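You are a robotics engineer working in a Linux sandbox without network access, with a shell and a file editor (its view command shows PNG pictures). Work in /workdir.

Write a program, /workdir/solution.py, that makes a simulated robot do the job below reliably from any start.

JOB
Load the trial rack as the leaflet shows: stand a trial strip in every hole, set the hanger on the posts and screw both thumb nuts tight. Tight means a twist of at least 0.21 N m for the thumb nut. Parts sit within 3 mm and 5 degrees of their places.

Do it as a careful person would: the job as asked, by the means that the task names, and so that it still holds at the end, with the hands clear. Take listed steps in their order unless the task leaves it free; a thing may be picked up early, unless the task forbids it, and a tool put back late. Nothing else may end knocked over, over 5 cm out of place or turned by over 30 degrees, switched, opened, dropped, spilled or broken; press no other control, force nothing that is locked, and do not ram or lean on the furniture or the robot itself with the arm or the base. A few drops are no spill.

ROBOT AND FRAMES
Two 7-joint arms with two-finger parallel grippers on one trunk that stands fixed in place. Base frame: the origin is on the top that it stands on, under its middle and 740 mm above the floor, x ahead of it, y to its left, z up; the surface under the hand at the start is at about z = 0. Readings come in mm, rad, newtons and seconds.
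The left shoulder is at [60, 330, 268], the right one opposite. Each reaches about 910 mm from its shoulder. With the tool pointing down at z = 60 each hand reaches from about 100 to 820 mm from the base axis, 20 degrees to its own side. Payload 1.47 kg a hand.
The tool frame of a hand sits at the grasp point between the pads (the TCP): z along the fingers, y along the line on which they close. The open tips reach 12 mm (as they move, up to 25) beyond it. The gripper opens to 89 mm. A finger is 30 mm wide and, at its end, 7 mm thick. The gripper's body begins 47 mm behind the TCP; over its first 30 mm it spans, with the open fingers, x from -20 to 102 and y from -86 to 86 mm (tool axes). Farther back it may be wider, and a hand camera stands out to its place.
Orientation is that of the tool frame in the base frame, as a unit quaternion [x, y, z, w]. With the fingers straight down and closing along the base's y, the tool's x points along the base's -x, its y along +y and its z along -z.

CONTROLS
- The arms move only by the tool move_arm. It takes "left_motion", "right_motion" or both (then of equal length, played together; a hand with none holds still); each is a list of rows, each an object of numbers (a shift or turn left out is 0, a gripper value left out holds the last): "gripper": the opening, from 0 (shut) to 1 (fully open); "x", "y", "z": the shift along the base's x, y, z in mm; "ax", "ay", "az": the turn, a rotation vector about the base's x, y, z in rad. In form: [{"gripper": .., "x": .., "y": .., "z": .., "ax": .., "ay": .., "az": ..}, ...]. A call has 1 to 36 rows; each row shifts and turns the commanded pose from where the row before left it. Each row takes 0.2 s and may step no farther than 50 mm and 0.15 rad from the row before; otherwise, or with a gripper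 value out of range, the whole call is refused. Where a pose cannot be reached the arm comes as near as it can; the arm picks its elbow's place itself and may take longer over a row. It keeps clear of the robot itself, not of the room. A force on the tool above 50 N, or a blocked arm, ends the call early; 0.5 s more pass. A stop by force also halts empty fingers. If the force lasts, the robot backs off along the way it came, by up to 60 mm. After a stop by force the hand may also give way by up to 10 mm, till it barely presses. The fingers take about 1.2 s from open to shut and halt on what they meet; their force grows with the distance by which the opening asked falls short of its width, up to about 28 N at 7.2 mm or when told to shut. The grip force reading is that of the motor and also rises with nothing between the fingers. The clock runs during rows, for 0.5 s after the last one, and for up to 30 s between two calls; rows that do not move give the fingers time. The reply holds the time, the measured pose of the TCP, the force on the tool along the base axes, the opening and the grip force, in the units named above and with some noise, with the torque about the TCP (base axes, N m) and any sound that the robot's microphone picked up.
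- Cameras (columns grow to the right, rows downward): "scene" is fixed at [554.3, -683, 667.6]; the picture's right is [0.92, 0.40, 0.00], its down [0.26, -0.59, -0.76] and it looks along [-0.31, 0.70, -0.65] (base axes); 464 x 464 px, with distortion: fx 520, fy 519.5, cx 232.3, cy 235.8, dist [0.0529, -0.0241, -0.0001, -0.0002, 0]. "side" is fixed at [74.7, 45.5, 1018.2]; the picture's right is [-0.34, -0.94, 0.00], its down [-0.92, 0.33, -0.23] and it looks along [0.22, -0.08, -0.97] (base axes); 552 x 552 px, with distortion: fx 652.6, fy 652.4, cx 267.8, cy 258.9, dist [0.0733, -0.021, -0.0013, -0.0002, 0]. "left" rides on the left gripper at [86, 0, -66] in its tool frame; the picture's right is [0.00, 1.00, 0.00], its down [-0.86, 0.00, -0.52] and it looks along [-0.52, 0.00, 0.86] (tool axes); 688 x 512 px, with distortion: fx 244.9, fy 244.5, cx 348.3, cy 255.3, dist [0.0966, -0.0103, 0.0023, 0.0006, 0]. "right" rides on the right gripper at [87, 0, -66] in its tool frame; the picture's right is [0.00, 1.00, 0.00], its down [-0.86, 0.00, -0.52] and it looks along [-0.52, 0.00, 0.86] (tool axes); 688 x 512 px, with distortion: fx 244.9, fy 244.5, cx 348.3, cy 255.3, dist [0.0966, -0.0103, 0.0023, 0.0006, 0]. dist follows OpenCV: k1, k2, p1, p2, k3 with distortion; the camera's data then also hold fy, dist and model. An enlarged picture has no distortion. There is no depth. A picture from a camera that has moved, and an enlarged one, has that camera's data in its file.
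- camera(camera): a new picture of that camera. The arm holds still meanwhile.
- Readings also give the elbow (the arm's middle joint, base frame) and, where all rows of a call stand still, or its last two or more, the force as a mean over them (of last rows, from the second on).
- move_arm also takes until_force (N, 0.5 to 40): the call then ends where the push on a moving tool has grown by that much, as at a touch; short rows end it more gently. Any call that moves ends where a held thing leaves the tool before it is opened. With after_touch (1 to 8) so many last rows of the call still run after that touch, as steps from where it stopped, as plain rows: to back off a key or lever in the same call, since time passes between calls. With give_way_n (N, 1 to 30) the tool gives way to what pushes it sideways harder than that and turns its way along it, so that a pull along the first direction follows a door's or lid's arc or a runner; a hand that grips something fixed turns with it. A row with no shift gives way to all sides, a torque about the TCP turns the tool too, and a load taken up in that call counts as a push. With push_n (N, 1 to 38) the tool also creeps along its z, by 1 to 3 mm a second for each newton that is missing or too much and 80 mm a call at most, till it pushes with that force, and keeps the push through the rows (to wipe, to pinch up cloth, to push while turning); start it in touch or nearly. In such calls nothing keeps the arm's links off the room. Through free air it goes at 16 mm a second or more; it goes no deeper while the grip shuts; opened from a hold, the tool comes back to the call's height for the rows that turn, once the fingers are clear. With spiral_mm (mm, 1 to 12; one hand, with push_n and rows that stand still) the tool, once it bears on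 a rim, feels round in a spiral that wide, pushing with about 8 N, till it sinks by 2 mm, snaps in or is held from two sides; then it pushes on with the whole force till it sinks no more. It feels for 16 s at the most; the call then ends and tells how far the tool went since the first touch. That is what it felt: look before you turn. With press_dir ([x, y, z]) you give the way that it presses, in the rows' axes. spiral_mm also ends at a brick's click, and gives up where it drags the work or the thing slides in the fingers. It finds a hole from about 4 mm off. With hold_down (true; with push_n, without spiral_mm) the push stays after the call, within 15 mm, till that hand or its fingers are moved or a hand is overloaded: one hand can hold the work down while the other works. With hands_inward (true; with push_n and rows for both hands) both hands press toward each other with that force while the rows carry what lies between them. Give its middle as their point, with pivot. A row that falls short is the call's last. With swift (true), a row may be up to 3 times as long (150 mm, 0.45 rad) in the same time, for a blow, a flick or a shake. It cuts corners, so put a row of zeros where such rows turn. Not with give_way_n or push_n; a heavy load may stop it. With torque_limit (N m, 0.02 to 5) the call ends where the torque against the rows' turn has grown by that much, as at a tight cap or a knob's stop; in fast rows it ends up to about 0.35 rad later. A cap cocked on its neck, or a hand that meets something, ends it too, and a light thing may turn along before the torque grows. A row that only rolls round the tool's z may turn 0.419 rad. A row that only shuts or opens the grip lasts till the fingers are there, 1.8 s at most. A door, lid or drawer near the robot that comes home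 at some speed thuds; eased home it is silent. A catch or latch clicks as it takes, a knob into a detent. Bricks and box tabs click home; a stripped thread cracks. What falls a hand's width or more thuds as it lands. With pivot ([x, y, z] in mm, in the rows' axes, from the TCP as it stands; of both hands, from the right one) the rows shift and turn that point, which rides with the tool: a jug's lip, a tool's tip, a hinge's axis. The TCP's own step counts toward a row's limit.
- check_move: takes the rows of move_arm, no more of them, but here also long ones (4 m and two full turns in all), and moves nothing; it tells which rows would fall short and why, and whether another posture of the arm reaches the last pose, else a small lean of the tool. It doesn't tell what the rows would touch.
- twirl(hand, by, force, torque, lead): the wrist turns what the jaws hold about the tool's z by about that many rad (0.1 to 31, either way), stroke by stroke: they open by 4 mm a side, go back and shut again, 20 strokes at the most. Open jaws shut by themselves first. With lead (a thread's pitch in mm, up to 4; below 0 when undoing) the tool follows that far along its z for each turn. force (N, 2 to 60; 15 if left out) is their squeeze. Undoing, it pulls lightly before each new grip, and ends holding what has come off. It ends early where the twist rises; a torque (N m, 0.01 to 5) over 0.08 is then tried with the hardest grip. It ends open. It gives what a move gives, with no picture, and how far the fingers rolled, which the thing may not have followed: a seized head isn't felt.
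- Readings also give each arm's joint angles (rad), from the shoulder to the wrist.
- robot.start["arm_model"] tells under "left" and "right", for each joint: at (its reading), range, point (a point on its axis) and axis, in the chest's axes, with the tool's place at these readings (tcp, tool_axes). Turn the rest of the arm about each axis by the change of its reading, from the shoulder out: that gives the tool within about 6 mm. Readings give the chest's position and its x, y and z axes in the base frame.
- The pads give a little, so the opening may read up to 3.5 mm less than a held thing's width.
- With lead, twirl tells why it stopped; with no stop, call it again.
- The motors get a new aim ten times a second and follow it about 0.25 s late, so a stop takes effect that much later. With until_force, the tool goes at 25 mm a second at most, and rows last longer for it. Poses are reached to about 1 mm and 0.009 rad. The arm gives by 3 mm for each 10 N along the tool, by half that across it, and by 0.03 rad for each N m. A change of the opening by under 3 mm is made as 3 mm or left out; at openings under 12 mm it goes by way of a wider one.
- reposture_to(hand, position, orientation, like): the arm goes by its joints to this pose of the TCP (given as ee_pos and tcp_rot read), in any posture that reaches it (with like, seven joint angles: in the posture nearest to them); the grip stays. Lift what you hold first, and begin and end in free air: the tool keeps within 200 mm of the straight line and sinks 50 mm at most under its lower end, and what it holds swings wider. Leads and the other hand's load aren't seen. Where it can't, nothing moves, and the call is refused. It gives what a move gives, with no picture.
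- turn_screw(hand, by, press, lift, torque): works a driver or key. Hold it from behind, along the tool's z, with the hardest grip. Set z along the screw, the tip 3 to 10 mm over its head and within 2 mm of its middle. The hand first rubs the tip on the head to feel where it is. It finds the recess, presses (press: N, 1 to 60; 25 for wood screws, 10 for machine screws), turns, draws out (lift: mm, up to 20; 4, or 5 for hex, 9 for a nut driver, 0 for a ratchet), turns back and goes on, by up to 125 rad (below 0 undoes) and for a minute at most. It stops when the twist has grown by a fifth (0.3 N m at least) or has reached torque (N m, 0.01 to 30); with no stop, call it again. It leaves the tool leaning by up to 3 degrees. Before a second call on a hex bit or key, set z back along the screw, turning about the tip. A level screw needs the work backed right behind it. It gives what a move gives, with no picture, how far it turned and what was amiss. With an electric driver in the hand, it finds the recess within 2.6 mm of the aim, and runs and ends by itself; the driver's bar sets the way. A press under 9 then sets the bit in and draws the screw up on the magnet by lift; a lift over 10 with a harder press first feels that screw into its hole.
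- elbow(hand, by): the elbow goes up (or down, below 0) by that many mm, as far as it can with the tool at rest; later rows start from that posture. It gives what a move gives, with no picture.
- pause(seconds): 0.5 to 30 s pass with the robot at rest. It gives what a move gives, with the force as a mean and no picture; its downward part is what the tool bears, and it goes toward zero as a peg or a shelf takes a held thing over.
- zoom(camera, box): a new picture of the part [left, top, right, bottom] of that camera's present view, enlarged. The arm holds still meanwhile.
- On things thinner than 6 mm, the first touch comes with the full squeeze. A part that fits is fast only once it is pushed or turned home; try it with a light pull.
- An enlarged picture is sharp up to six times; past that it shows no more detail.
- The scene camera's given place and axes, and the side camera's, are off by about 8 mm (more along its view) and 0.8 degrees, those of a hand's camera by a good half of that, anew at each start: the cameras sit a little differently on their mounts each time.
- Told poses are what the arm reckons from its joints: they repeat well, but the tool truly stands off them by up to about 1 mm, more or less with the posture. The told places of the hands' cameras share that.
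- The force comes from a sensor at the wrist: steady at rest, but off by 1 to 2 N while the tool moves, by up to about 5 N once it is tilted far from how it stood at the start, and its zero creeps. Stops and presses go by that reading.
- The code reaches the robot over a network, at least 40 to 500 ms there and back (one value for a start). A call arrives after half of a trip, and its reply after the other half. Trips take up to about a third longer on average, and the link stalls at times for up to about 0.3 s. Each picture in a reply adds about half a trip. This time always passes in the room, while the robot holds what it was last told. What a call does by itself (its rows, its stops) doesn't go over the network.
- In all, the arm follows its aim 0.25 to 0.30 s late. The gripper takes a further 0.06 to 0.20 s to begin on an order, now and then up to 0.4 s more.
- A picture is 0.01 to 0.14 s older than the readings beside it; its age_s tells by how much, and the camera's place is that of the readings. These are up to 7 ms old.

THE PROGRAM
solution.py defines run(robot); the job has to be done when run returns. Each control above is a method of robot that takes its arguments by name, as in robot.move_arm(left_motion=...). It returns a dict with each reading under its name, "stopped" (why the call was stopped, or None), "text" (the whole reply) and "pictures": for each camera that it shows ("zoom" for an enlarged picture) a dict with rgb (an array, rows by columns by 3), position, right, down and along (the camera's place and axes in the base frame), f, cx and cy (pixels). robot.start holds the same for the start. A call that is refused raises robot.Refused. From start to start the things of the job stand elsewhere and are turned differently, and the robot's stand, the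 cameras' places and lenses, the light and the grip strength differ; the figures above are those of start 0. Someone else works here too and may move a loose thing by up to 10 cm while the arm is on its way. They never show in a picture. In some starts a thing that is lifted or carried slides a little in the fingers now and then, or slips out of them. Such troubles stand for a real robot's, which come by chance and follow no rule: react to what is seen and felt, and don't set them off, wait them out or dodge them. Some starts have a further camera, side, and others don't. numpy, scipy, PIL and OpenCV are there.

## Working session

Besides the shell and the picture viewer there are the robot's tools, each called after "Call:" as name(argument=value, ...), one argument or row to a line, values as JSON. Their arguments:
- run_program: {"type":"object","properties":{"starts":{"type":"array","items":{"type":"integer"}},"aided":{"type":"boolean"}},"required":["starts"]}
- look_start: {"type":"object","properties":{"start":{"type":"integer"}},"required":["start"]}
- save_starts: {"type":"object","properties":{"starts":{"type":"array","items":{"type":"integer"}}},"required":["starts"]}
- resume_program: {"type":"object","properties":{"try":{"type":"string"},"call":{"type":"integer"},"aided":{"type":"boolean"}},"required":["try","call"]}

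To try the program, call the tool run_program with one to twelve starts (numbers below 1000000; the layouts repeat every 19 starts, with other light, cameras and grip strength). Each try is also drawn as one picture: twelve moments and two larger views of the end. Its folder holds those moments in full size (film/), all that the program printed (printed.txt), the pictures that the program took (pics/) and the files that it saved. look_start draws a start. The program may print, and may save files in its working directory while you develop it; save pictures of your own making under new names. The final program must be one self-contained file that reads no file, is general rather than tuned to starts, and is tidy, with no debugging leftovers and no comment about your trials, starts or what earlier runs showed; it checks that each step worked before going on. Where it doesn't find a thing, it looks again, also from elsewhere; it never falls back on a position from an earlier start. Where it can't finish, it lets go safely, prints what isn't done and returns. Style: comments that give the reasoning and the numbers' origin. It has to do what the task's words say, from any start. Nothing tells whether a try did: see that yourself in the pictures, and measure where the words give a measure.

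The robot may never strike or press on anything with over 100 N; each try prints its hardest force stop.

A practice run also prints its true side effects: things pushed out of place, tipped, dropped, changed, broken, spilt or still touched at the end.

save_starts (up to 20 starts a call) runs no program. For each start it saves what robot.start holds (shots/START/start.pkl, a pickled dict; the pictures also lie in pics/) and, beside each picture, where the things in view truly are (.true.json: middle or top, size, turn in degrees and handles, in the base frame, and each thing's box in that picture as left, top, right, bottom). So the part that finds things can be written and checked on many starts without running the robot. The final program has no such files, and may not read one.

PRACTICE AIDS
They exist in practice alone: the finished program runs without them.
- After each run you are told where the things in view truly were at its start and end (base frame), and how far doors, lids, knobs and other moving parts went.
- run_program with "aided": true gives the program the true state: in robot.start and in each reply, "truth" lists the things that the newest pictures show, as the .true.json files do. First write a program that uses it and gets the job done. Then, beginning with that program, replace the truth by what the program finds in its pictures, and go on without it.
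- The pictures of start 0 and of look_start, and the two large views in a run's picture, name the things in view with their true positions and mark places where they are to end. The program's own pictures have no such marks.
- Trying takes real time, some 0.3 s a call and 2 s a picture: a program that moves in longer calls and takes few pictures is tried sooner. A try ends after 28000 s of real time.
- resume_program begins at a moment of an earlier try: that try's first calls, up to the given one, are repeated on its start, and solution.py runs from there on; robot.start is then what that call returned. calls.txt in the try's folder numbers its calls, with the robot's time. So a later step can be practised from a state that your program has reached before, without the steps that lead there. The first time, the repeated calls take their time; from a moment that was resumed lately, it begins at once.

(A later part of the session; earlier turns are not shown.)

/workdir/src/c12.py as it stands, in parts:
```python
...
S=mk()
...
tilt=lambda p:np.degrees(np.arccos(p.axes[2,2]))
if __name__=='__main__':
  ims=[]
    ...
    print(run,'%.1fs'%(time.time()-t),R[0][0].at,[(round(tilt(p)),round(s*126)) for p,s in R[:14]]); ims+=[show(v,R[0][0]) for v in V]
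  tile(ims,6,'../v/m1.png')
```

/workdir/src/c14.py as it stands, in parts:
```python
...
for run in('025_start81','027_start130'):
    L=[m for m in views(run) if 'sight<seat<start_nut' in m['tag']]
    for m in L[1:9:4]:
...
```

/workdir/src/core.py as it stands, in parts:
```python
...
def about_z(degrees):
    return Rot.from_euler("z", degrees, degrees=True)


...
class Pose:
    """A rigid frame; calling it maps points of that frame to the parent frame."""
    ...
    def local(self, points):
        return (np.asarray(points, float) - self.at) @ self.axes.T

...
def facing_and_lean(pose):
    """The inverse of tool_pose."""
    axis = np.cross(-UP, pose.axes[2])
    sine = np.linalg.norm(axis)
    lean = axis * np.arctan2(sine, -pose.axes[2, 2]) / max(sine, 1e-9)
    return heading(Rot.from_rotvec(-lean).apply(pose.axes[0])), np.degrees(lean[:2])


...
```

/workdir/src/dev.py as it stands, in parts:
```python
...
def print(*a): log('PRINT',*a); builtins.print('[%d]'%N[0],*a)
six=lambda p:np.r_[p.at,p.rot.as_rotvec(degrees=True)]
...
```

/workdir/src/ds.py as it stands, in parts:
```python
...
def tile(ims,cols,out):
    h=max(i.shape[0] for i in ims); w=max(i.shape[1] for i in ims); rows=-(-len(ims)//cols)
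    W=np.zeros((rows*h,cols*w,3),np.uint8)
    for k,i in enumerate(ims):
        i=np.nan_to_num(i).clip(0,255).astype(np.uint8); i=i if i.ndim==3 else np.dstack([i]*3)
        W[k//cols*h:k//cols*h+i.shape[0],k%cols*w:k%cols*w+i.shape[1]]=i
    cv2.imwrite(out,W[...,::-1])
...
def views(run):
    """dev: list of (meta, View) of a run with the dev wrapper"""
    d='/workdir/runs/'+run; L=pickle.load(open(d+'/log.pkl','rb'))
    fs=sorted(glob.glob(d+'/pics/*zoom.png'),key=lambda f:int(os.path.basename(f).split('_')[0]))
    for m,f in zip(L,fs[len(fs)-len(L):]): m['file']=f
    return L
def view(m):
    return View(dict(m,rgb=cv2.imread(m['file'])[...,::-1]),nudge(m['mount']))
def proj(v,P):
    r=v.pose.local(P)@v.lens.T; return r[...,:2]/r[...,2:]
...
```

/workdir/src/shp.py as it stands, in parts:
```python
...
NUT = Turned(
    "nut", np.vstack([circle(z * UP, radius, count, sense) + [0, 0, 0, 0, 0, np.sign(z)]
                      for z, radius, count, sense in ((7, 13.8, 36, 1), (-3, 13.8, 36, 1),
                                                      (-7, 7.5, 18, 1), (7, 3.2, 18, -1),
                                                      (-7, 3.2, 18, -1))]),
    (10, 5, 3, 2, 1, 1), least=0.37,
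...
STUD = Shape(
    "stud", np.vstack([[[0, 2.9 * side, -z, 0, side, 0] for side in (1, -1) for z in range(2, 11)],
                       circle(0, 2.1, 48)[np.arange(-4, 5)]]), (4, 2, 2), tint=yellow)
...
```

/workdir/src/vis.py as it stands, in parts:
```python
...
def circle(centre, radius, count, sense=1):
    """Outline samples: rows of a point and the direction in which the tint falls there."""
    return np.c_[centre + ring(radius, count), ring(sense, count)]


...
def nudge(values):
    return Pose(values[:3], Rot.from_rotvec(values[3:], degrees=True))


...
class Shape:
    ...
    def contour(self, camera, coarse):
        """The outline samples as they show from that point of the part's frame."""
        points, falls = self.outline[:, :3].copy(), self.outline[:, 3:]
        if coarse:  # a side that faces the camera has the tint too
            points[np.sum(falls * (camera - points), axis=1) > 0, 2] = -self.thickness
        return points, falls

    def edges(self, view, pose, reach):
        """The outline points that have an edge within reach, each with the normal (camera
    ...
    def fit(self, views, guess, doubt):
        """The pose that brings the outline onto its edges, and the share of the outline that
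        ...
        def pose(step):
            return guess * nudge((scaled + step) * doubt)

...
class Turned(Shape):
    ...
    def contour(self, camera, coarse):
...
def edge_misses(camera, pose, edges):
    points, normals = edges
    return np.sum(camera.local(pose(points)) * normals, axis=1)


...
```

```bash
cd /workdir/src; grep -h "fit stud" ../runs/03[01]*/log.txt | awk '{print $NF}' | sort | uniq -c | paste -sd' '; cat > c15.py <<'E'
from ds import *
from c12 import show
def crop(v,p,S,r=22,n=400):
    c=proj(v,p.at); k=n/2/(v.lens[0,0]*r/v.pose.local(p.at)[2])
    im=cv2.warpAffine(v.rgb,np.array([[k,0,n/2-k*c[0]],[0,k,n/2-k*c[1]]]),(n,n)).astype(np.uint8)
    for q in proj(v,p(S.contour(p.local(v.pose.at),False)[0])): cv2.circle(im,tuple((n/2+k*(q-c)).round().astype(int).tolist()),1,(255,0,0),-1)
    e=S.edges(v,p,1); ok=np.abs(edge_misses(v.pose,p,e))<0.6
    for q in proj(v,p(e[0][ok])): cv2.circle(im,tuple((n/2+k*(q-c)).round().astype(int).tolist()),2,(0,255,255),-1)
    return im
if __name__=='__main__':
    ims=[]
    L=views('031_start139')
    for m in [m for m in L if 'sight<seat<start_nut' in m['tag']][:3]:
        v=view(m); rack=nudge(m['rack']); tool=nudge(m['tool']); e=np.sign(rack.local(tool.at)[1])
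        stud=Pose(rack([0,e*93,70]),about_z(tool.yaw+180)); p,s=STUD.fit([v],stud,(2,2,0,0,0,0)); print(stud.local(p.at),s); ims+=[crop(v,p,STUD,16)]
    ims+=[cv2.resize(v.rgb,(400,300))]
    L=views('031_start150')
    for i in (93,95,96,97):
        m=L[i]; v=view(m); rack=nudge(m['rack']); p,s=NUT.fit([v],Pose(rack([0,-93,65])),(2,2,3,0,0,0)); print(p.at,s); ims+=[crop(v,p,NUT)]
    tile(ims,4,'../v/m1.png')
E
python3 c15.py
```

```text
      1 0.33       1 0.37       1 0.59       6 0.67       1 0.78      10 0.93       9 0.96      22 1.00
[-0.31  0.83  0.  ] 0.9259259259259259
[-0.27  2.77  0.  ] 0.6666666666666666
[0.08 2.54 0.  ] 0.6666666666666666
[ 304.26 -164.94  127.5 ] 0.5476190476190477
[ 303.35 -164.69  124.45] 0.4365079365079365
[ 303.47 -165.6   124.11] 0.40476190476190477
[ 303.91 -165.71  123.78] 0.30952380952380953
```

View /workdir/v/m1.png

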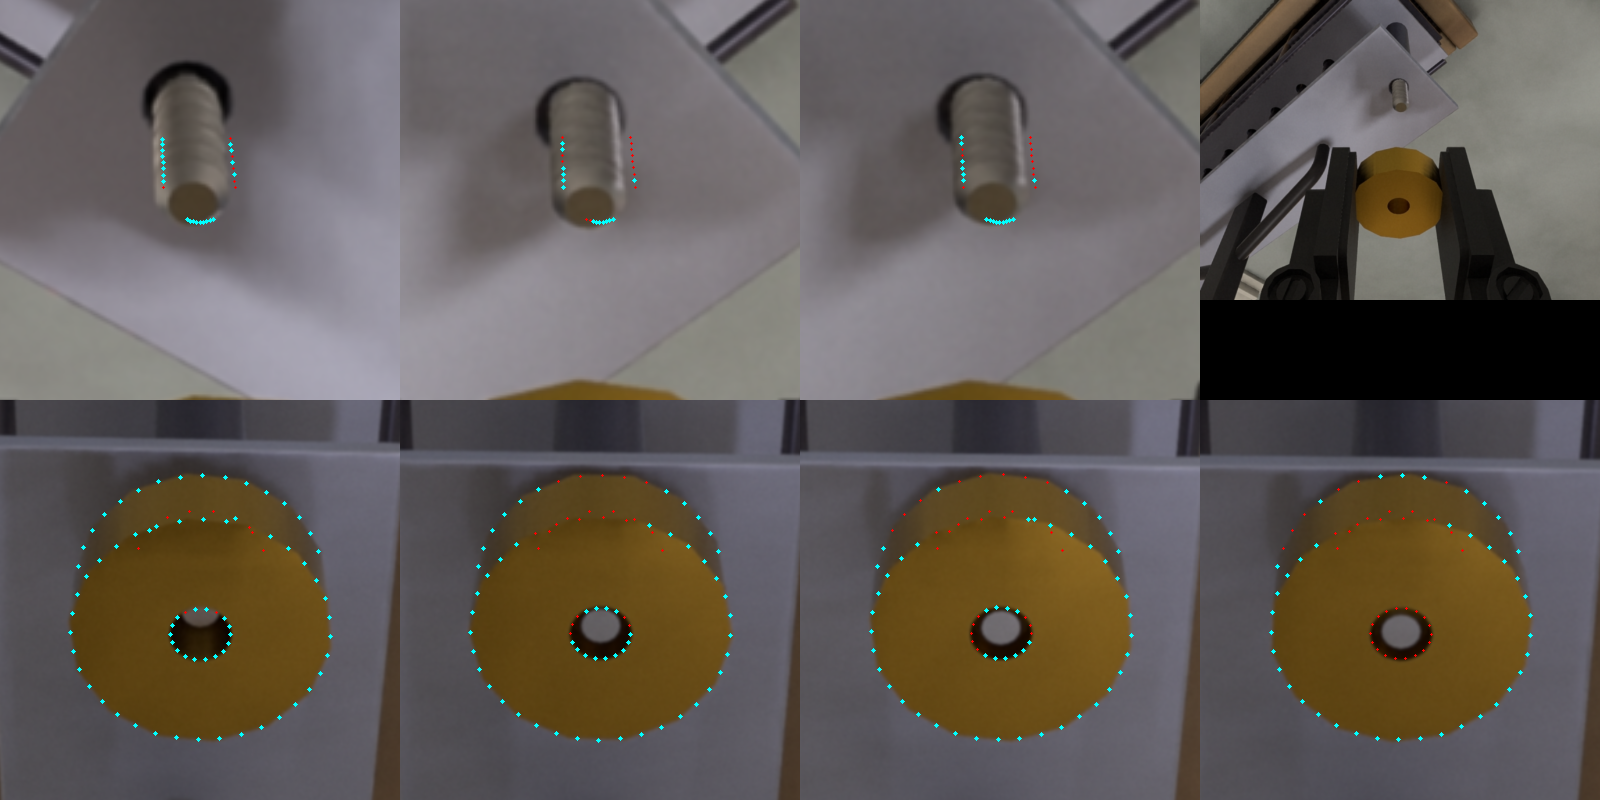

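```bash
cd /workdir/src; cat > c16.py <<'E'
from c15 import *
import sys
def data():
    for d in sorted(glob.glob('../runs/02[3-9]_*')+glob.glob('../runs/03*_*')):
        try: L=views(d[8:]); seen=set()
        except Exception: continue
        for m in L:
            if not isinstance(m,dict) or 'sight<seat<start_nut' not in m.get('tag','') or m.get('rack') is None: continue
            rack=nudge(m['rack']); tool=nudge(m['tool']); e=np.sign(rack.local(tool.at)[1])
            if (e,m['cam']) in seen: continue
            seen.add((e,m['cam'])); yield d[8:].replace('_start','/'),m,Pose(rack([0,e*93,70]),about_z(facing_and_lean(tool)[0]+180))
if __name__=='__main__':
    D=list(data()); print(len(D)); D=list({(n.split('/')[1],m['cam'],round(s.at[1]/100)):(n,m,s) for n,m,s in D}.values()); print(len(D)); pickle.dump([(n,m,six(s)) for n,m,s in D],open('studs.pkl','wb'))
    ims=[]
    for n,m,s in D[-70:]:
        v=view(m); p,q=STUD.fit([v],s,(2,2,0,0,0,0)); c=proj(v,p([0,0,-4])); k=80/(v.lens[0,0]*10/v.pose.local(p.at)[2])
        im=cv2.warpAffine(v.rgb,np.array([[k,0,80-k*c[0]],[0,k,80-k*c[1]]]),(160,160)).astype(np.uint8); cv2.putText(im,n+' %.2f'%q,(0,10),0,.4,(255,255,0)); ims.append(im)
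    tile(ims,10,'../v/m1.png')
E
python3 c16.py
```

```text
101
88
```

View /workdir/v/m1.png

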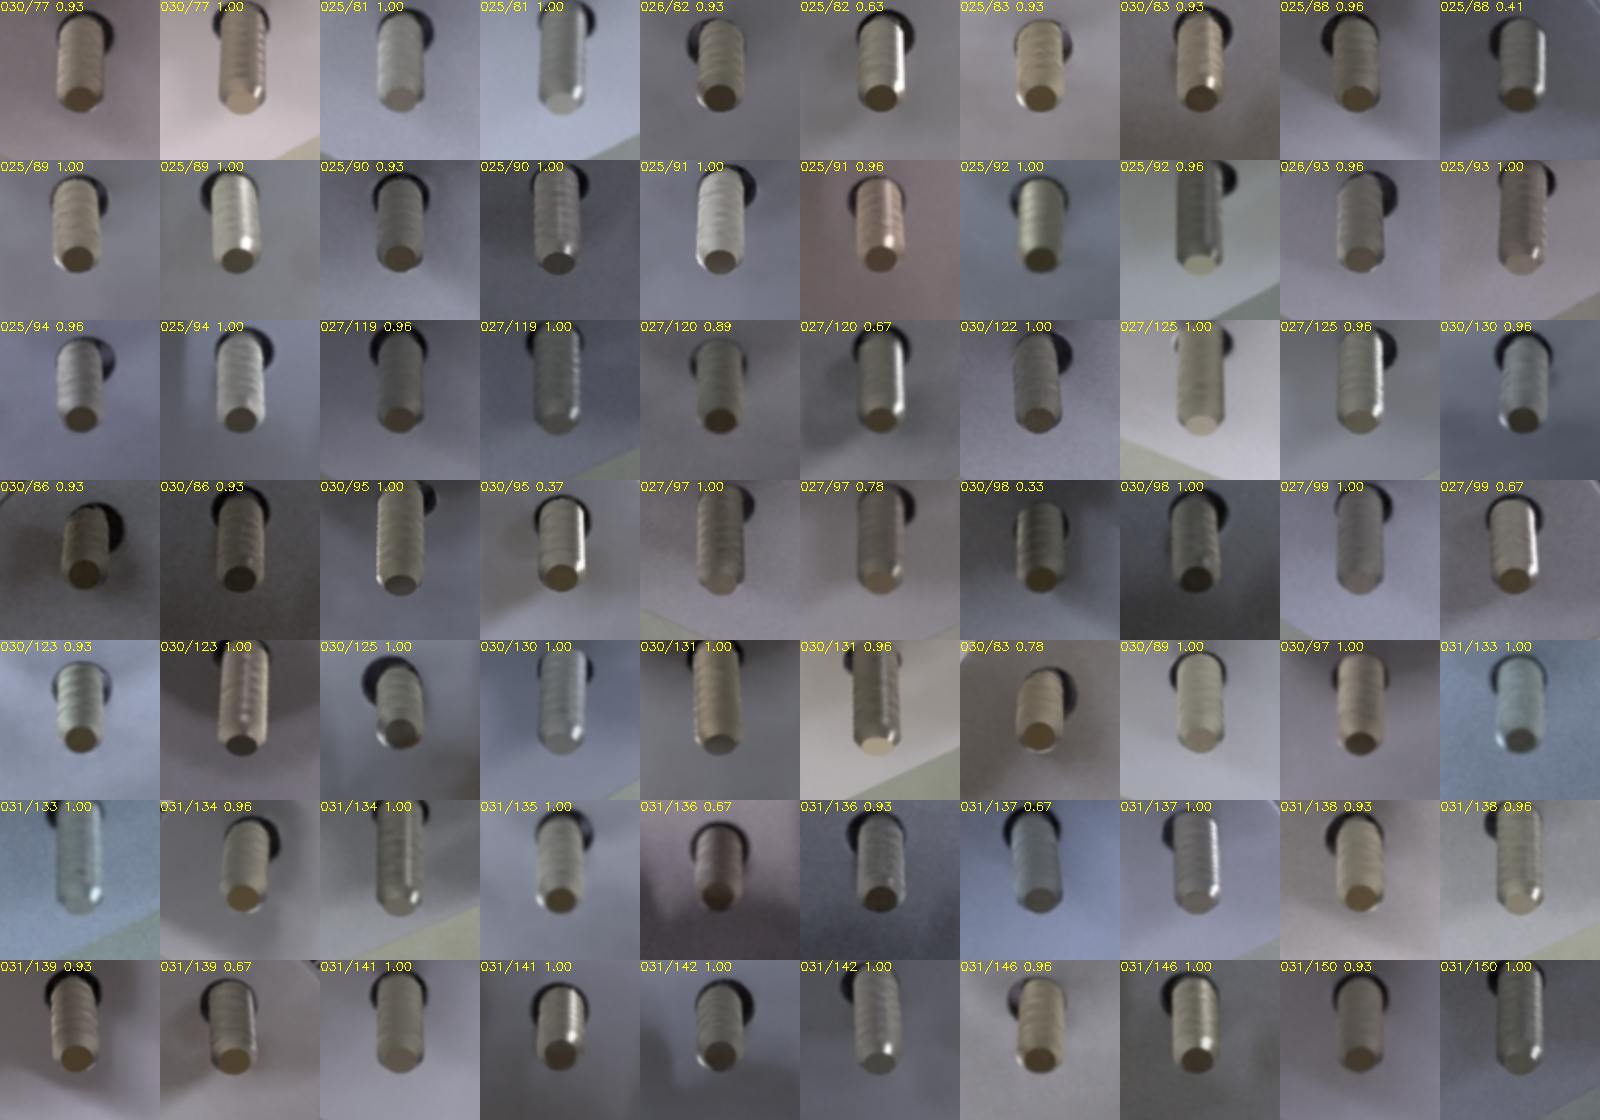

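```bash
cd /workdir; wc -l src/{core,vis,shp,arm,room,job,dev}.py; cat src/mk.sh; cat src/core.py src/vis.py
```

```text
  112 src/core.py
  185 src/vis.py
   64 src/shp.py
  169 src/arm.py
  128 src/room.py
  640 src/job.py
   62 src/dev.py
 1360 total
#!/bin/bash
# mk.sh [test file]: assemble solution.py with the development wrapper
cd /workdir/src; cat core.py vis.py shp.py arm.py room.py job.py dev.py $1 > ../solution.py; python3 -m pyflakes ../solution.py 2>/dev/null | grep -i undefined; python3 -c "exec(open('../solution.py').read())"
from collections import namedtuple
from contextlib import suppress
from dataclasses import dataclass
from functools import cache
from itertools import combinations, product

import cv2
import numpy as np
from scipy.optimize import least_squares
from scipy.spatial.transform import Rotation as Rot

UP = np.array([0.0, 0.0, 1.0])
FULL_OPENING = 88.8
TIP = 25.0            # nearly shut fingertips reach this far beyond the TCP
UPRIGHT = (0.0, 0.0)  # no lean


class Retry(Exception):
    """A step went wrong in a way that a fresh attempt may mend."""


class GiveUp(Exception):
    """The job cannot be finished."""


def wrap(degrees):
    return (degrees + 180.0) % 360.0 - 180.0


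def heading(vector):
    return float(np.degrees(np.arctan2(vector[1], vector[0])))


def about_z(degrees):
    return Rot.from_euler("z", degrees, degrees=True)


def apart(a, b):
    """Distance seen from above."""
    return float(np.hypot(a[0] - b[0], a[1] - b[1]))


class Pose:
    """A rigid frame; calling it maps points of that frame to the parent frame."""

    def __init__(self, at, rot=Rot.identity()):
        self.at = np.array(at, float)
        self.rot = rot
        self.axes = rot.as_matrix().T

    def __call__(self, points):
        return np.asarray(points, float) @ self.axes + self.at

    def __mul__(self, other):
        return Pose(self(other.at), self.rot * other.rot)

    def local(self, points):
        return (np.asarray(points, float) - self.at) @ self.axes.T

    def inverse(self):
        return Pose(self.local([0, 0, 0]), self.rot.inv())

    def moved(self, shift):
        return Pose(self.at + shift, self.rot)

    def at_height(self, z):
        return Pose([self.at[0], self.at[1], z], self.rot)

    @property
    def yaw(self):
        return heading(self.axes[0])


FINGERS_DOWN = Rot.from_quat([1, 0, 0, 0])  # camera side toward +x


def tool_pose(at, facing, lean=UPRIGHT):
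    """Fingers down, camera side toward the heading `facing`, then leaned by a level
    rotation vector (degrees)."""
    return Pose(at, Rot.from_rotvec([*lean, 0], degrees=True) * about_z(facing) * FINGERS_DOWN)


def facing_and_lean(pose):
    """The inverse of tool_pose."""
    axis = np.cross(-UP, pose.axes[2])
    sine = np.linalg.norm(axis)
    lean = axis * np.arctan2(sine, -pose.axes[2, 2]) / max(sine, 1e-9)
    return heading(Rot.from_rotvec(-lean).apply(pose.axes[0])), np.degrees(lean[:2])


class View:
    """An enlarged (so undistorted) picture with its camera's corrected pose."""

    def __init__(self, picture, mount):
        self.rgb = cv2.GaussianBlur(picture["rgb"].astype(np.float32), (0, 0), 0.7)
        self.lens = np.array([[picture["f"], 0, picture["cx"]],
                              [0, picture["f"], picture["cy"]], [0, 0, 1]])
        self.told = camera_pose(picture)
        self.pose = self.told * mount
        self.image = cache(lambda tint: tint(self.rgb))

    def sample(self, tint, points):
        """The tint at a 2-D array of points in space; NaN outside the picture."""
        rays = self.pose.local(points) @ self.lens.T
        pixels = rays[..., :2] / np.maximum(rays[..., 2:], 1.0)
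        return cv2.remap(self.image(tint), pixels.astype(np.float32), None, cv2.INTER_LINEAR,
                         borderValue=np.nan)


def camera_pose(picture):
    axes = np.array([picture["right"], picture["down"], picture["along"]])
    return Pose(picture["position"], Rot.from_matrix(axes.T))


# Tints are differences of log colour: a camera's gain and cast only add a constant to them,
# so a part's contrast with what lies round it is the same in any light, glare included.
def purple(rgb):
    return np.log(rgb + 8) @ np.float32([0.5, -1, 0.5])


def blue(rgb):
    """Glare can bleach the hanger's bright plate, so overexposure counts as its tint."""
    return np.log(rgb + 8) @ np.float32([0, -1, 1]) + (rgb[..., 1] - 230).clip(0) / 200


def yellow(rgb):
    return np.log(rgb + 8) @ np.float32([0.5, 0.5, -1])


def colour(rgb):
    return rgb / np.median(rgb[::4, ::4])


def dark(rgb):
    return -colour(rgb).mean(axis=2)


def ring(radius, count):
    angles = np.arange(count) * 2 * np.pi / count
    return radius * np.c_[np.cos(angles), np.sin(angles), np.zeros(count)]


def circle(centre, radius, count, sense=1):
    """Outline samples: rows of a point and the direction in which the tint falls there."""
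    return np.c_[centre + ring(radius, count), ring(sense, count)]


def two_sides(axis, half, positions, sense=1):
    """Outline samples of the two straight edges at +-half on that axis."""
    out, along = np.eye(3)[axis], np.eye(3)[1 - axis]
    return np.array([np.r_[side * half * out + position * along, side * sense * out]
                     for side in (1, -1) for position in positions])


def nudge(values):
    return Pose(values[:3], Rot.from_rotvec(values[3:], degrees=True))


@dataclass(eq=False)
class Shape:
    """A flat face of a part, in a frame at its middle with z out of the face."""

    name: str
    outline: np.ndarray
    reaches: tuple           # how far the successive rounds of a fit look for an edge
    least: float = 0.6       # the share of the outline that has to fit
    slack: tuple = (0, 0)    # how far the outline is slid about before those rounds
    thickness: float = 0.0
    tint: object = None
    probes: list = ()        # pairs of patches: the first has more of the tint than the second,
    contrast: float = 0.0    # by this much at least
    patch: tuple = (3, 3)
    turns: tuple = (0,)      # at which the probes are tried
    grain: float = 1.0       # step of that search

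    def spot(self, view, plane, radius):
        """Rough poses of the face in that plane, within `radius` of its origin; the clearest
        first."""
        image = view.image(self.tint)
        blank = float(np.median(image))
        probes = np.round(np.array(self.probes)[..., :2] / self.grain).astype(int)
        margin, half = np.abs(probes).max(), int(radius / self.grain)
        size = 2 * (half + margin) + 1
        found = []
        for turn in self.turns:
            frame = plane * Pose([0, 0, 0], about_z(turn))
            seen = view.pose.inverse() * frame
            corner = seen(np.array([1, 1, 0]) * -(half + margin) * self.grain)
            above = cv2.warpPerspective(
                image, view.lens @ np.c_[seen.axes[:2].T * self.grain, corner], (size, size),
                flags=cv2.INTER_LINEAR | cv2.WARP_INVERSE_MAP, borderValue=blank)
            above = cv2.blur(above, [int(side / self.grain) // 2 * 2 + 1 for side in self.patch])
            patches = [[above[margin + y:size - margin + y, margin + x:size - margin + x]
                        for x, y in pair] for pair in probes]
            contrasts = np.array([inside - outside for inside, outside in patches])
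            score = (contrasts.min(0) > self.contrast) / np.mean(contrasts.clip(0.01) ** -2, axis=0)
            peaks = (score > 0) & (score == cv2.dilate(score, np.ones((9, 9))))
            for row, column in np.argwhere(peaks):
                at = frame(np.array([column - half, row - half, 0]) * self.grain)
                found.append((score[row, column], Pose(at, frame.rot)))
        extent = np.abs(self.outline[:, :2]).max(0) + 3
        poses = []
        for _, pose in sorted(found, key=lambda item: -item[0]):
            if all((np.abs(other.local(pose.at)[:2]) > extent).any() for other in poses):
                poses.append(pose)
        return [pose for pose in poses if np.linalg.norm(pose.at - plane.at) <= radius]

    def contour(self, camera, coarse):
        """The outline samples as they show from that point of the part's frame."""
        points, falls = self.outline[:, :3].copy(), self.outline[:, 3:]
        if coarse:  # a side that faces the camera has the tint too
            points[np.sum(falls * (camera - points), axis=1) > 0, 2] = -self.thickness
        return points, falls

    def edges(self, view, pose, reach):
        """The outline points that have an edge within reach, each with the normal (camera
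        axes) of the plane of sight through that edge. Far from the edge, only the tint tells
        it from others; close to it, the plain step in colour is sharper."""
        outline, falls = self.contour(pose.local(view.pose.at), reach > 1)
        falls = pose.rot.apply(falls)
        points = pose(outline)
        offsets = np.arange(-10 * reach - 12, 10 * reach + 13) / 10
        profiles = view.sample(self.tint if reach > 1 else colour,
                               points[:, None] + offsets[:, None] * falls[:, None])
        windows = np.lib.stride_tricks.sliding_window_view(profiles, 25, axis=1)
        drops = np.nan_to_num(windows[..., :12].mean(-1) - windows[..., 13:].mean(-1))
        if drops.ndim == 3:
            drops = np.linalg.norm(drops, axis=2)
        best, drop = drops.argmax(1), drops.max(1)
        clear = ((drop > max(0.03, 0.25 * np.quantile(drop, 0.8)))
                 & (best > 0) & (best < drops.shape[1] - 1))
        sights = points + offsets[best + 12, None] * falls - view.pose.at
        normals = np.cross(sights, np.cross(falls, pose.axes[2])) @ view.pose.axes.T
        normals /= np.linalg.norm(normals, axis=1, keepdims=True)
        return outline[clear], normals[clear]

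    def slide(self, view, pose):
        """The pose, shifted in its plane to where the outline meets the most steps in colour."""
        grid = np.meshgrid(*(np.arange(-slack, slack + 0.1, 0.5) for slack in self.slack), 0)
        shifts = np.stack(grid, axis=-1).reshape(-1, 1, 3)
        points, falls = shifts + self.outline[:, :3], 0.7 * self.outline[:, 3:]
        steps = view.sample(colour, pose(points + falls)) - view.sample(colour, pose(points - falls))
        scores = np.nansum(np.sqrt(np.linalg.norm(steps, axis=2)), axis=1)
        return pose * Pose(shifts[scores.argmax(), 0])

    def fit(self, views, guess, doubt):
        """The pose that brings the outline onto its edges, and the share of the outline that
        then lies within 0.6 mm of one. `doubt` tells how far off the guess may be, along (mm)
        and about (degrees) its own axes."""
        def pose(step):
            return guess * nudge((scaled + step) * doubt)

        def misses(step):
            return np.concatenate([edge_misses(view.pose, pose(step), found)
                                   for view, found in zip(views, edges)])

        def residuals(step):
            return np.r_[soften(misses(step), reach / 4), 0.3 * (scaled + step)]

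        guess, scaled = self.slide(views[0], guess), np.zeros(6)
        for reach in self.reaches:
            edges = [self.edges(view, pose(0), reach) for view in views]
            scaled = scaled + least_squares(residuals, np.zeros(6)).x
        return pose(0), np.sum(np.abs(misses(0)) < 0.6) / len(self.outline) / len(views)

    def fit_lower(self, view, highest, doubt):
        """The best fit of a face that may lie up to about 12 mm below the given pose."""
        return best(self.fit([view], highest.moved(-sag * UP), doubt) for sag in (0, 3, 6, 9, 12))


class Turned(Shape):
    """A round part seen from any side. Its outline samples are circles about z, each falling
    halfway between the flat face and the round side that meet there."""

    def contour(self, camera, coarse):
        points, falls = self.outline[:, :3], self.outline[:, 3:]
        toward = falls * (camera - points)
        side, face = toward[:, :2].sum(axis=1) > 0, toward[:, 2] > 0
        bore = np.sum(falls[:, :2] * points[:, :2], axis=1) < 0
        shown = (side != face) & ~bore if coarse else face | side & ~bore
        across = np.cross(camera - points, np.cross(falls, UP))
        across *= np.sum(across * falls, axis=1, keepdims=True)
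        return points[shown], (across / np.linalg.norm(across, axis=1, keepdims=True))[shown]


def best(fits):
    return max(fits, key=lambda fit: fit[1])


def edge_misses(camera, pose, edges):
    points, normals = edges
    return np.sum(camera.local(pose(points)) * normals, axis=1)


def soften(misses, scale):
    """Residuals whose squares give Cauchy's loss, so that stray edges count for little."""
    return np.sign(misses) * scale * np.sqrt(np.log1p((misses / scale) ** 2))
```

```bash
cd /workdir; cat src/shp.py src/arm.py
```

```text
# Sizes in mm, measured in pictures of the kit and by touch. The rack's frame lies in the middle
# of its top plate, with x toward the row of six holes, which the leaflet fills first.
PLATE_Z = 60.0
HOLES = np.array([[11, 22 * (i - 2.5), 0] for i in range(6)]
                 + [[-11, 22 * (3 - i), 0] for i in range(7)])
SHOULDER_Z, STUD_Z, POST_Y = 112.0, 130.0, 93.0
STRIP_DEPTH = 45.0  # a seated strip reaches this far below the top plate
HOOK_HEIGHT = 129.0  # above the hanger's plate

# The least contrasts are about a third to a half of what the parts show.
RACK = Shape(
    "rack", np.vstack([circle(hole, 3.2, 16) for hole in HOLES]), (2, 1, 1),
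    tint=dark, contrast=0.12, turns=np.arange(-30, 30, 1.5),
    probes=[(hole, hole + [0, y, 0]) for hole in HOLES for y in (-11, 11)])
STRIP = Shape(
    "strip", np.vstack([two_sides(1, 2.3, np.arange(-40, 41, 4)),
                        two_sides(0, 44.9, np.linspace(-1.2, 1.2, 7))]), (6, 3, 2),
    tint=purple, contrast=0.035, patch=(21, 3), turns=np.arange(0, 180, 3),
    probes=[((x, 0), (x, y)) for x in (-34, -11, 11, 34) for y in (-7, 7)]
    + [((34, 0), (57, 0)), ((-34, 0), (-57, 0))])
HANGER = Shape(
    "hanger", np.vstack([two_sides(1, 24, np.arange(-100, 101, 8)),
                         two_sides(0, 105, np.arange(-20, 21, 4)),
                         circle([POST_Y, 0, 0], 3.75, 16, -1),
                         circle([-POST_Y, 0, 0], 3.75, 16, -1)]), (6, 2, 1, 1),
    thickness=3, tint=blue, contrast=0.05, patch=(30, 10), turns=np.arange(0, 180, 3), grain=2,
    probes=[((x, y), outside) for x in (-87, 87) for y in (-16, 16)
            for outside in ((x, 2 * y), (1.4 * x, y))])
# A thumb nut, in a frame at its middle: a wheel 10 mm thick over a hub of 4 mm, and the bore.
NUT = Turned(
    "nut", np.vstack([circle(z * UP, radius, count, sense) + [0, 0, 0, 0, 0, np.sign(z)]
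                      for z, radius, count, sense in ((7, 13.8, 36, 1), (-3, 13.8, 36, 1),
                                                      (-7, 7.5, 18, 1), (7, 3.2, 18, -1),
                                                      (-7, 3.2, 18, -1))]),
    (10, 5, 3, 2, 1, 1), least=0.37,
    tint=yellow, contrast=0.35, patch=(13, 13), probes=[(0 * UP, far) for far in ring(26, 12)])
# A hanging strip, in a frame at the middle of the 18 mm that the pads hold.
HANGING = Shape(
    "strip", np.vstack([two_sides(1, 2.15, np.arange(60, 80, 2)),
                        [[81, y, 0, 1, 0, 0] for y in np.linspace(-1.2, 1.2, 10)]]), (1, 1),
    slack=(25, 4))
# A stud's silhouette, in a frame at its top with x away from the camera. Steel is yellower than
# the hanger behind it.
STUD = Shape(
    "stud", np.vstack([[[0, 2.9 * side, -z, 0, side, 0] for side in (1, -1) for z in range(2, 11)],
                       circle(0, 2.1, 48)[np.arange(-4, 5)]]), (4, 2, 2), tint=yellow)


def calibrate(views, racks):
    """The camera's offset on its mount, and the rack's pose, that explain all the views."""
    edges = [RACK.edges(view, rack, 1) for view, rack in zip(views, racks)]

    def unpack(x):
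        return nudge(x[:6]), Pose([x[6], x[7], PLATE_Z], about_z(x[8]))

    def misses(x):
        mount, rack = unpack(x)
        parts = [soften(edge_misses(view.told * mount, rack, found), 1.0)
                 for view, found in zip(views, edges)]
        return np.concatenate(parts + [x[:3] / 2, x[3:6] * 5])

    return unpack(least_squares(misses, np.r_[np.zeros(6), racks[0].at[:2], racks[0].yaw]).x)


class Arm:
    """One arm with its gripper and camera. Every move starts from the measured pose,
    which cancels the arm's slowly varying offset from its commanded pose."""

    def __init__(self, robot, name, readings):
        self.robot, self.name, self.readings = robot, name, readings
        self.side = 1 if name == "left" else -1
        model = robot.start["arm_model"][name]
        self.shoulder = np.array([*model["point"][0][:2], 0.0])
        self.roll_sense = np.sign(-np.dot(model["axis"][6], model["tool_axes"][2]))
        self.lens = robot.start["pictures"][name]
        self.camera_in_tool = self.pose.inverse() * camera_pose(self.lens)
        self.mount = Pose([0, 0, 0])  # the camera's true pose in its told frame
        self.rack = None              # the rack's pose as this arm reckons it
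        self.held = None              # the held part's pose in the tool frame
        self.shape = None             # what it is

    def read(self, what):
        return self.readings[f"{self.name}_{what}"]

    @property
    def pose(self):
        return Pose(self.read("ee_pos"), Rot.from_quat(self.read("tcp_rot")))

    @property
    def roll(self):
        """The last joint's angle: about 0 with the camera facing away from the shoulder."""
        return self.roll_sense * np.degrees(self.read("joint angles")[6])

    def bearing(self, point):
        return heading(np.asarray(point) - self.shoulder)

    def plan(self, goals, opening=None, step=40.0, turn=0.14):
        """Rows through the goal poses. The hand goes round the shoulder rather than past it,
        and rolls the way that avoids the wrist's stop, where the camera faces the shoulder."""
        def coordinates(pose, near):
            facing, lean = facing_and_lean(pose)
            return np.r_[self.bearing(pose.at), apart(pose.at, self.shoulder), pose.at[2],
                         near + wrap(facing - near), lean]

        def steps(begin, end, count):
            poses = [tool_pose(self.shoulder + about_z(c[0]).apply([c[1], 0, c[2]]), c[3], c[4:])
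                     for c in np.linspace(begin, end, count + 1)]
            return np.array([np.r_[b.at - a.at, (b.rot * a.rot.inv()).as_rotvec()]
                             for a, b in zip(poses, poses[1:])])

        rows, here = [], coordinates(self.pose, self.bearing(self.pose.at) + self.roll)
        for goal in goals:
            there = coordinates(goal, self.bearing(goal.at))
            tenths = np.linalg.norm(steps(here, there, 10).reshape(-1, 2, 3), axis=2)
            count = int(10 * np.max(tenths / [step, turn])) + 1
            rows += [dict(zip(("x", "y", "z", "ax", "ay", "az"), row.tolist()))
                     for row in steps(here, there, count)]
            here = there
        if opening:
            rows[0]["gripper"] = opening / FULL_OPENING
        return rows

    def can_reach(self, *goals, opening=None):
        rows = self.plan(goals, None if self.held else opening, 100.0, 0.5)
        return "fall short" not in self.robot.check_move(**{f"{self.name}_motion": rows})["text"]

    def play(self, rows, **options):
        """Runs rows and tells whether they were stopped."""
        for first in range(0, len(rows), 36):
            motion = {f"{self.name}_motion": rows[first:first + 36]}
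            self.readings.update(self.robot.move_arm(**motion, **options))
            stopped = self.readings["stopped"]
            if stopped and self.held:
                self.rest()
            self.check_hold()
            if stopped:
                return True
        return False

    def rest(self):
        self.readings.update(self.robot.pause(seconds=0.5))
        self.check_hold()

    def check_hold(self):
        if self.held and self.read("opening") < 1.0:
            self.held = None
            raise Retry(f"the part slipped out of the {self.name} hand")

    def move(self, *goals, opening=None):
        stopped = self.play(self.plan(goals, opening))
        miss = goals[-1].inverse() * self.pose
        if stopped or np.linalg.norm(miss.at) > 6 or miss.rot.magnitude() > 0.07:
            raise Retry(f"the {self.name} hand did not arrive")

    def raise_elbow(self):
        """Rolling the hand swings the elbow sideways, toward mast or furniture."""
        across = about_z(self.bearing(self.pose.at)).apply([0, 1, 0])
        if abs(np.dot(self.read("elbow") - self.shoulder, across)) > 100:
            self.readings.update(self.robot.elbow(hand=self.name, by=200))

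    def straighten(self):
        """Takes the posture with the elbow on top, which suits the parking place."""
        self.readings.update(self.robot.reposture_to(
            hand=self.name, position=self.read("ee_pos"), orientation=self.read("tcp_rot"),
            like=[0, -0.8, 0, 2.4, 0, 1.5, 1.4]))

    def feel(self, goal):
        """Moves along the fingers to the goal or to a touch; returns by how much it fell short."""
        self.play(self.plan([goal], step=5.0), until_force=5.0)
        return -goal.local(self.pose.at)[2]

    def sink(self, z, step):
        """Lowers the TCP gently to that height; tells whether a touch came first."""
        depth = max(1, round(self.pose.at[2] - z))
        rows = [{"z": -min(step, left)} for left in range(depth, 0, -step)]
        return self.play(rows, until_force=3.0)

    def settle(self, point, place):
        """Brings a point of the tool over the place, sinking 1 mm with each correction to keep
        the joints' slack on one side. The arm takes its aims in whole millimetres and half
        degrees, so a step or two of lean makes up what a shift cannot."""
        leans = np.radians([[0], [0.5], [-0.5], [1], [-1]])
        for _ in range(3):
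            self.rest()
            miss = (place - self.pose(point))[:2]
            if np.abs(miss).max() < 0.3:
                break
            shifts = miss - leans * point[2]
            best = np.argmin(np.abs(shifts - shifts.round()).clip(0.2) + np.abs(leans), axis=0)
            (x, y), (lean_x, lean_y) = shifts[best, [0, 1]].round(), leans[best, 0]
            self.play([{"x": x, "y": y, "z": -1.0, "ax": lean_y, "ay": -lean_x}])

    def grip(self, opening):
        """Opens to that width, or shuts for 0; returns the width that the fingers come to."""
        self.held = None
        self.play([{"gripper": opening / FULL_OPENING}])
        return self.read("opening")

    def turn(self, degrees, pace, **options):
        """Rolls the upright hand, counter-clockwise from above, by `pace` rad a row."""
        count = int(abs(np.radians(degrees)) / pace) + 1
        return self.play([{"az": float(np.radians(degrees)) / count}] * count, **options)

    def look(self, point=None, radius=None):
        """A picture enlarged to a ball of that radius round the point, or the whole view."""
        self.rest()
        size = np.array(self.lens["rgb"].shape[1::-1], float)
        middle, half = size / 2, size / 2
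        if point is not None:
            local = (self.pose * self.camera_in_tool * self.mount).local(point)
            slope = local[:2] / local[2]
            bulge = 1 + self.lens["dist"][0] * slope @ slope
            half = half * np.clip(self.lens["f"] * radius / local[2] / half[1], 1 / 6, 1)
            middle = np.array([self.lens["cx"], self.lens["cy"]]) + self.lens["f"] * bulge * slope
            middle = np.clip(middle, half, size - half)
        box = np.round(np.r_[middle - half, middle + half]).astype(int).tolist()
        return View(self.robot.zoom(camera=self.name, box=box)["pictures"]["zoom"], self.mount)

    def refind_rack(self, view):
        """The rack has some play in its nest. A few of its holes in view are enough."""
        rack, share = RACK.fit([view], self.rack, (1, 1, 0, 0, 0, 0.3))
        if share > 0.15:
            self.rack = rack

    def refind_held(self, view, doubt):
        """A part settles a little as it is gripped, and may slide while it is carried. The fingers
        hide some of it."""
        part, share = self.shape.fit_lower(view, self.pose * self.held, doubt)
        if share < 0.75 * self.shape.least:
            raise Retry(f"the {self.shape.name} did not show clearly in the hand")
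        self.held = self.pose.inverse() * part
```

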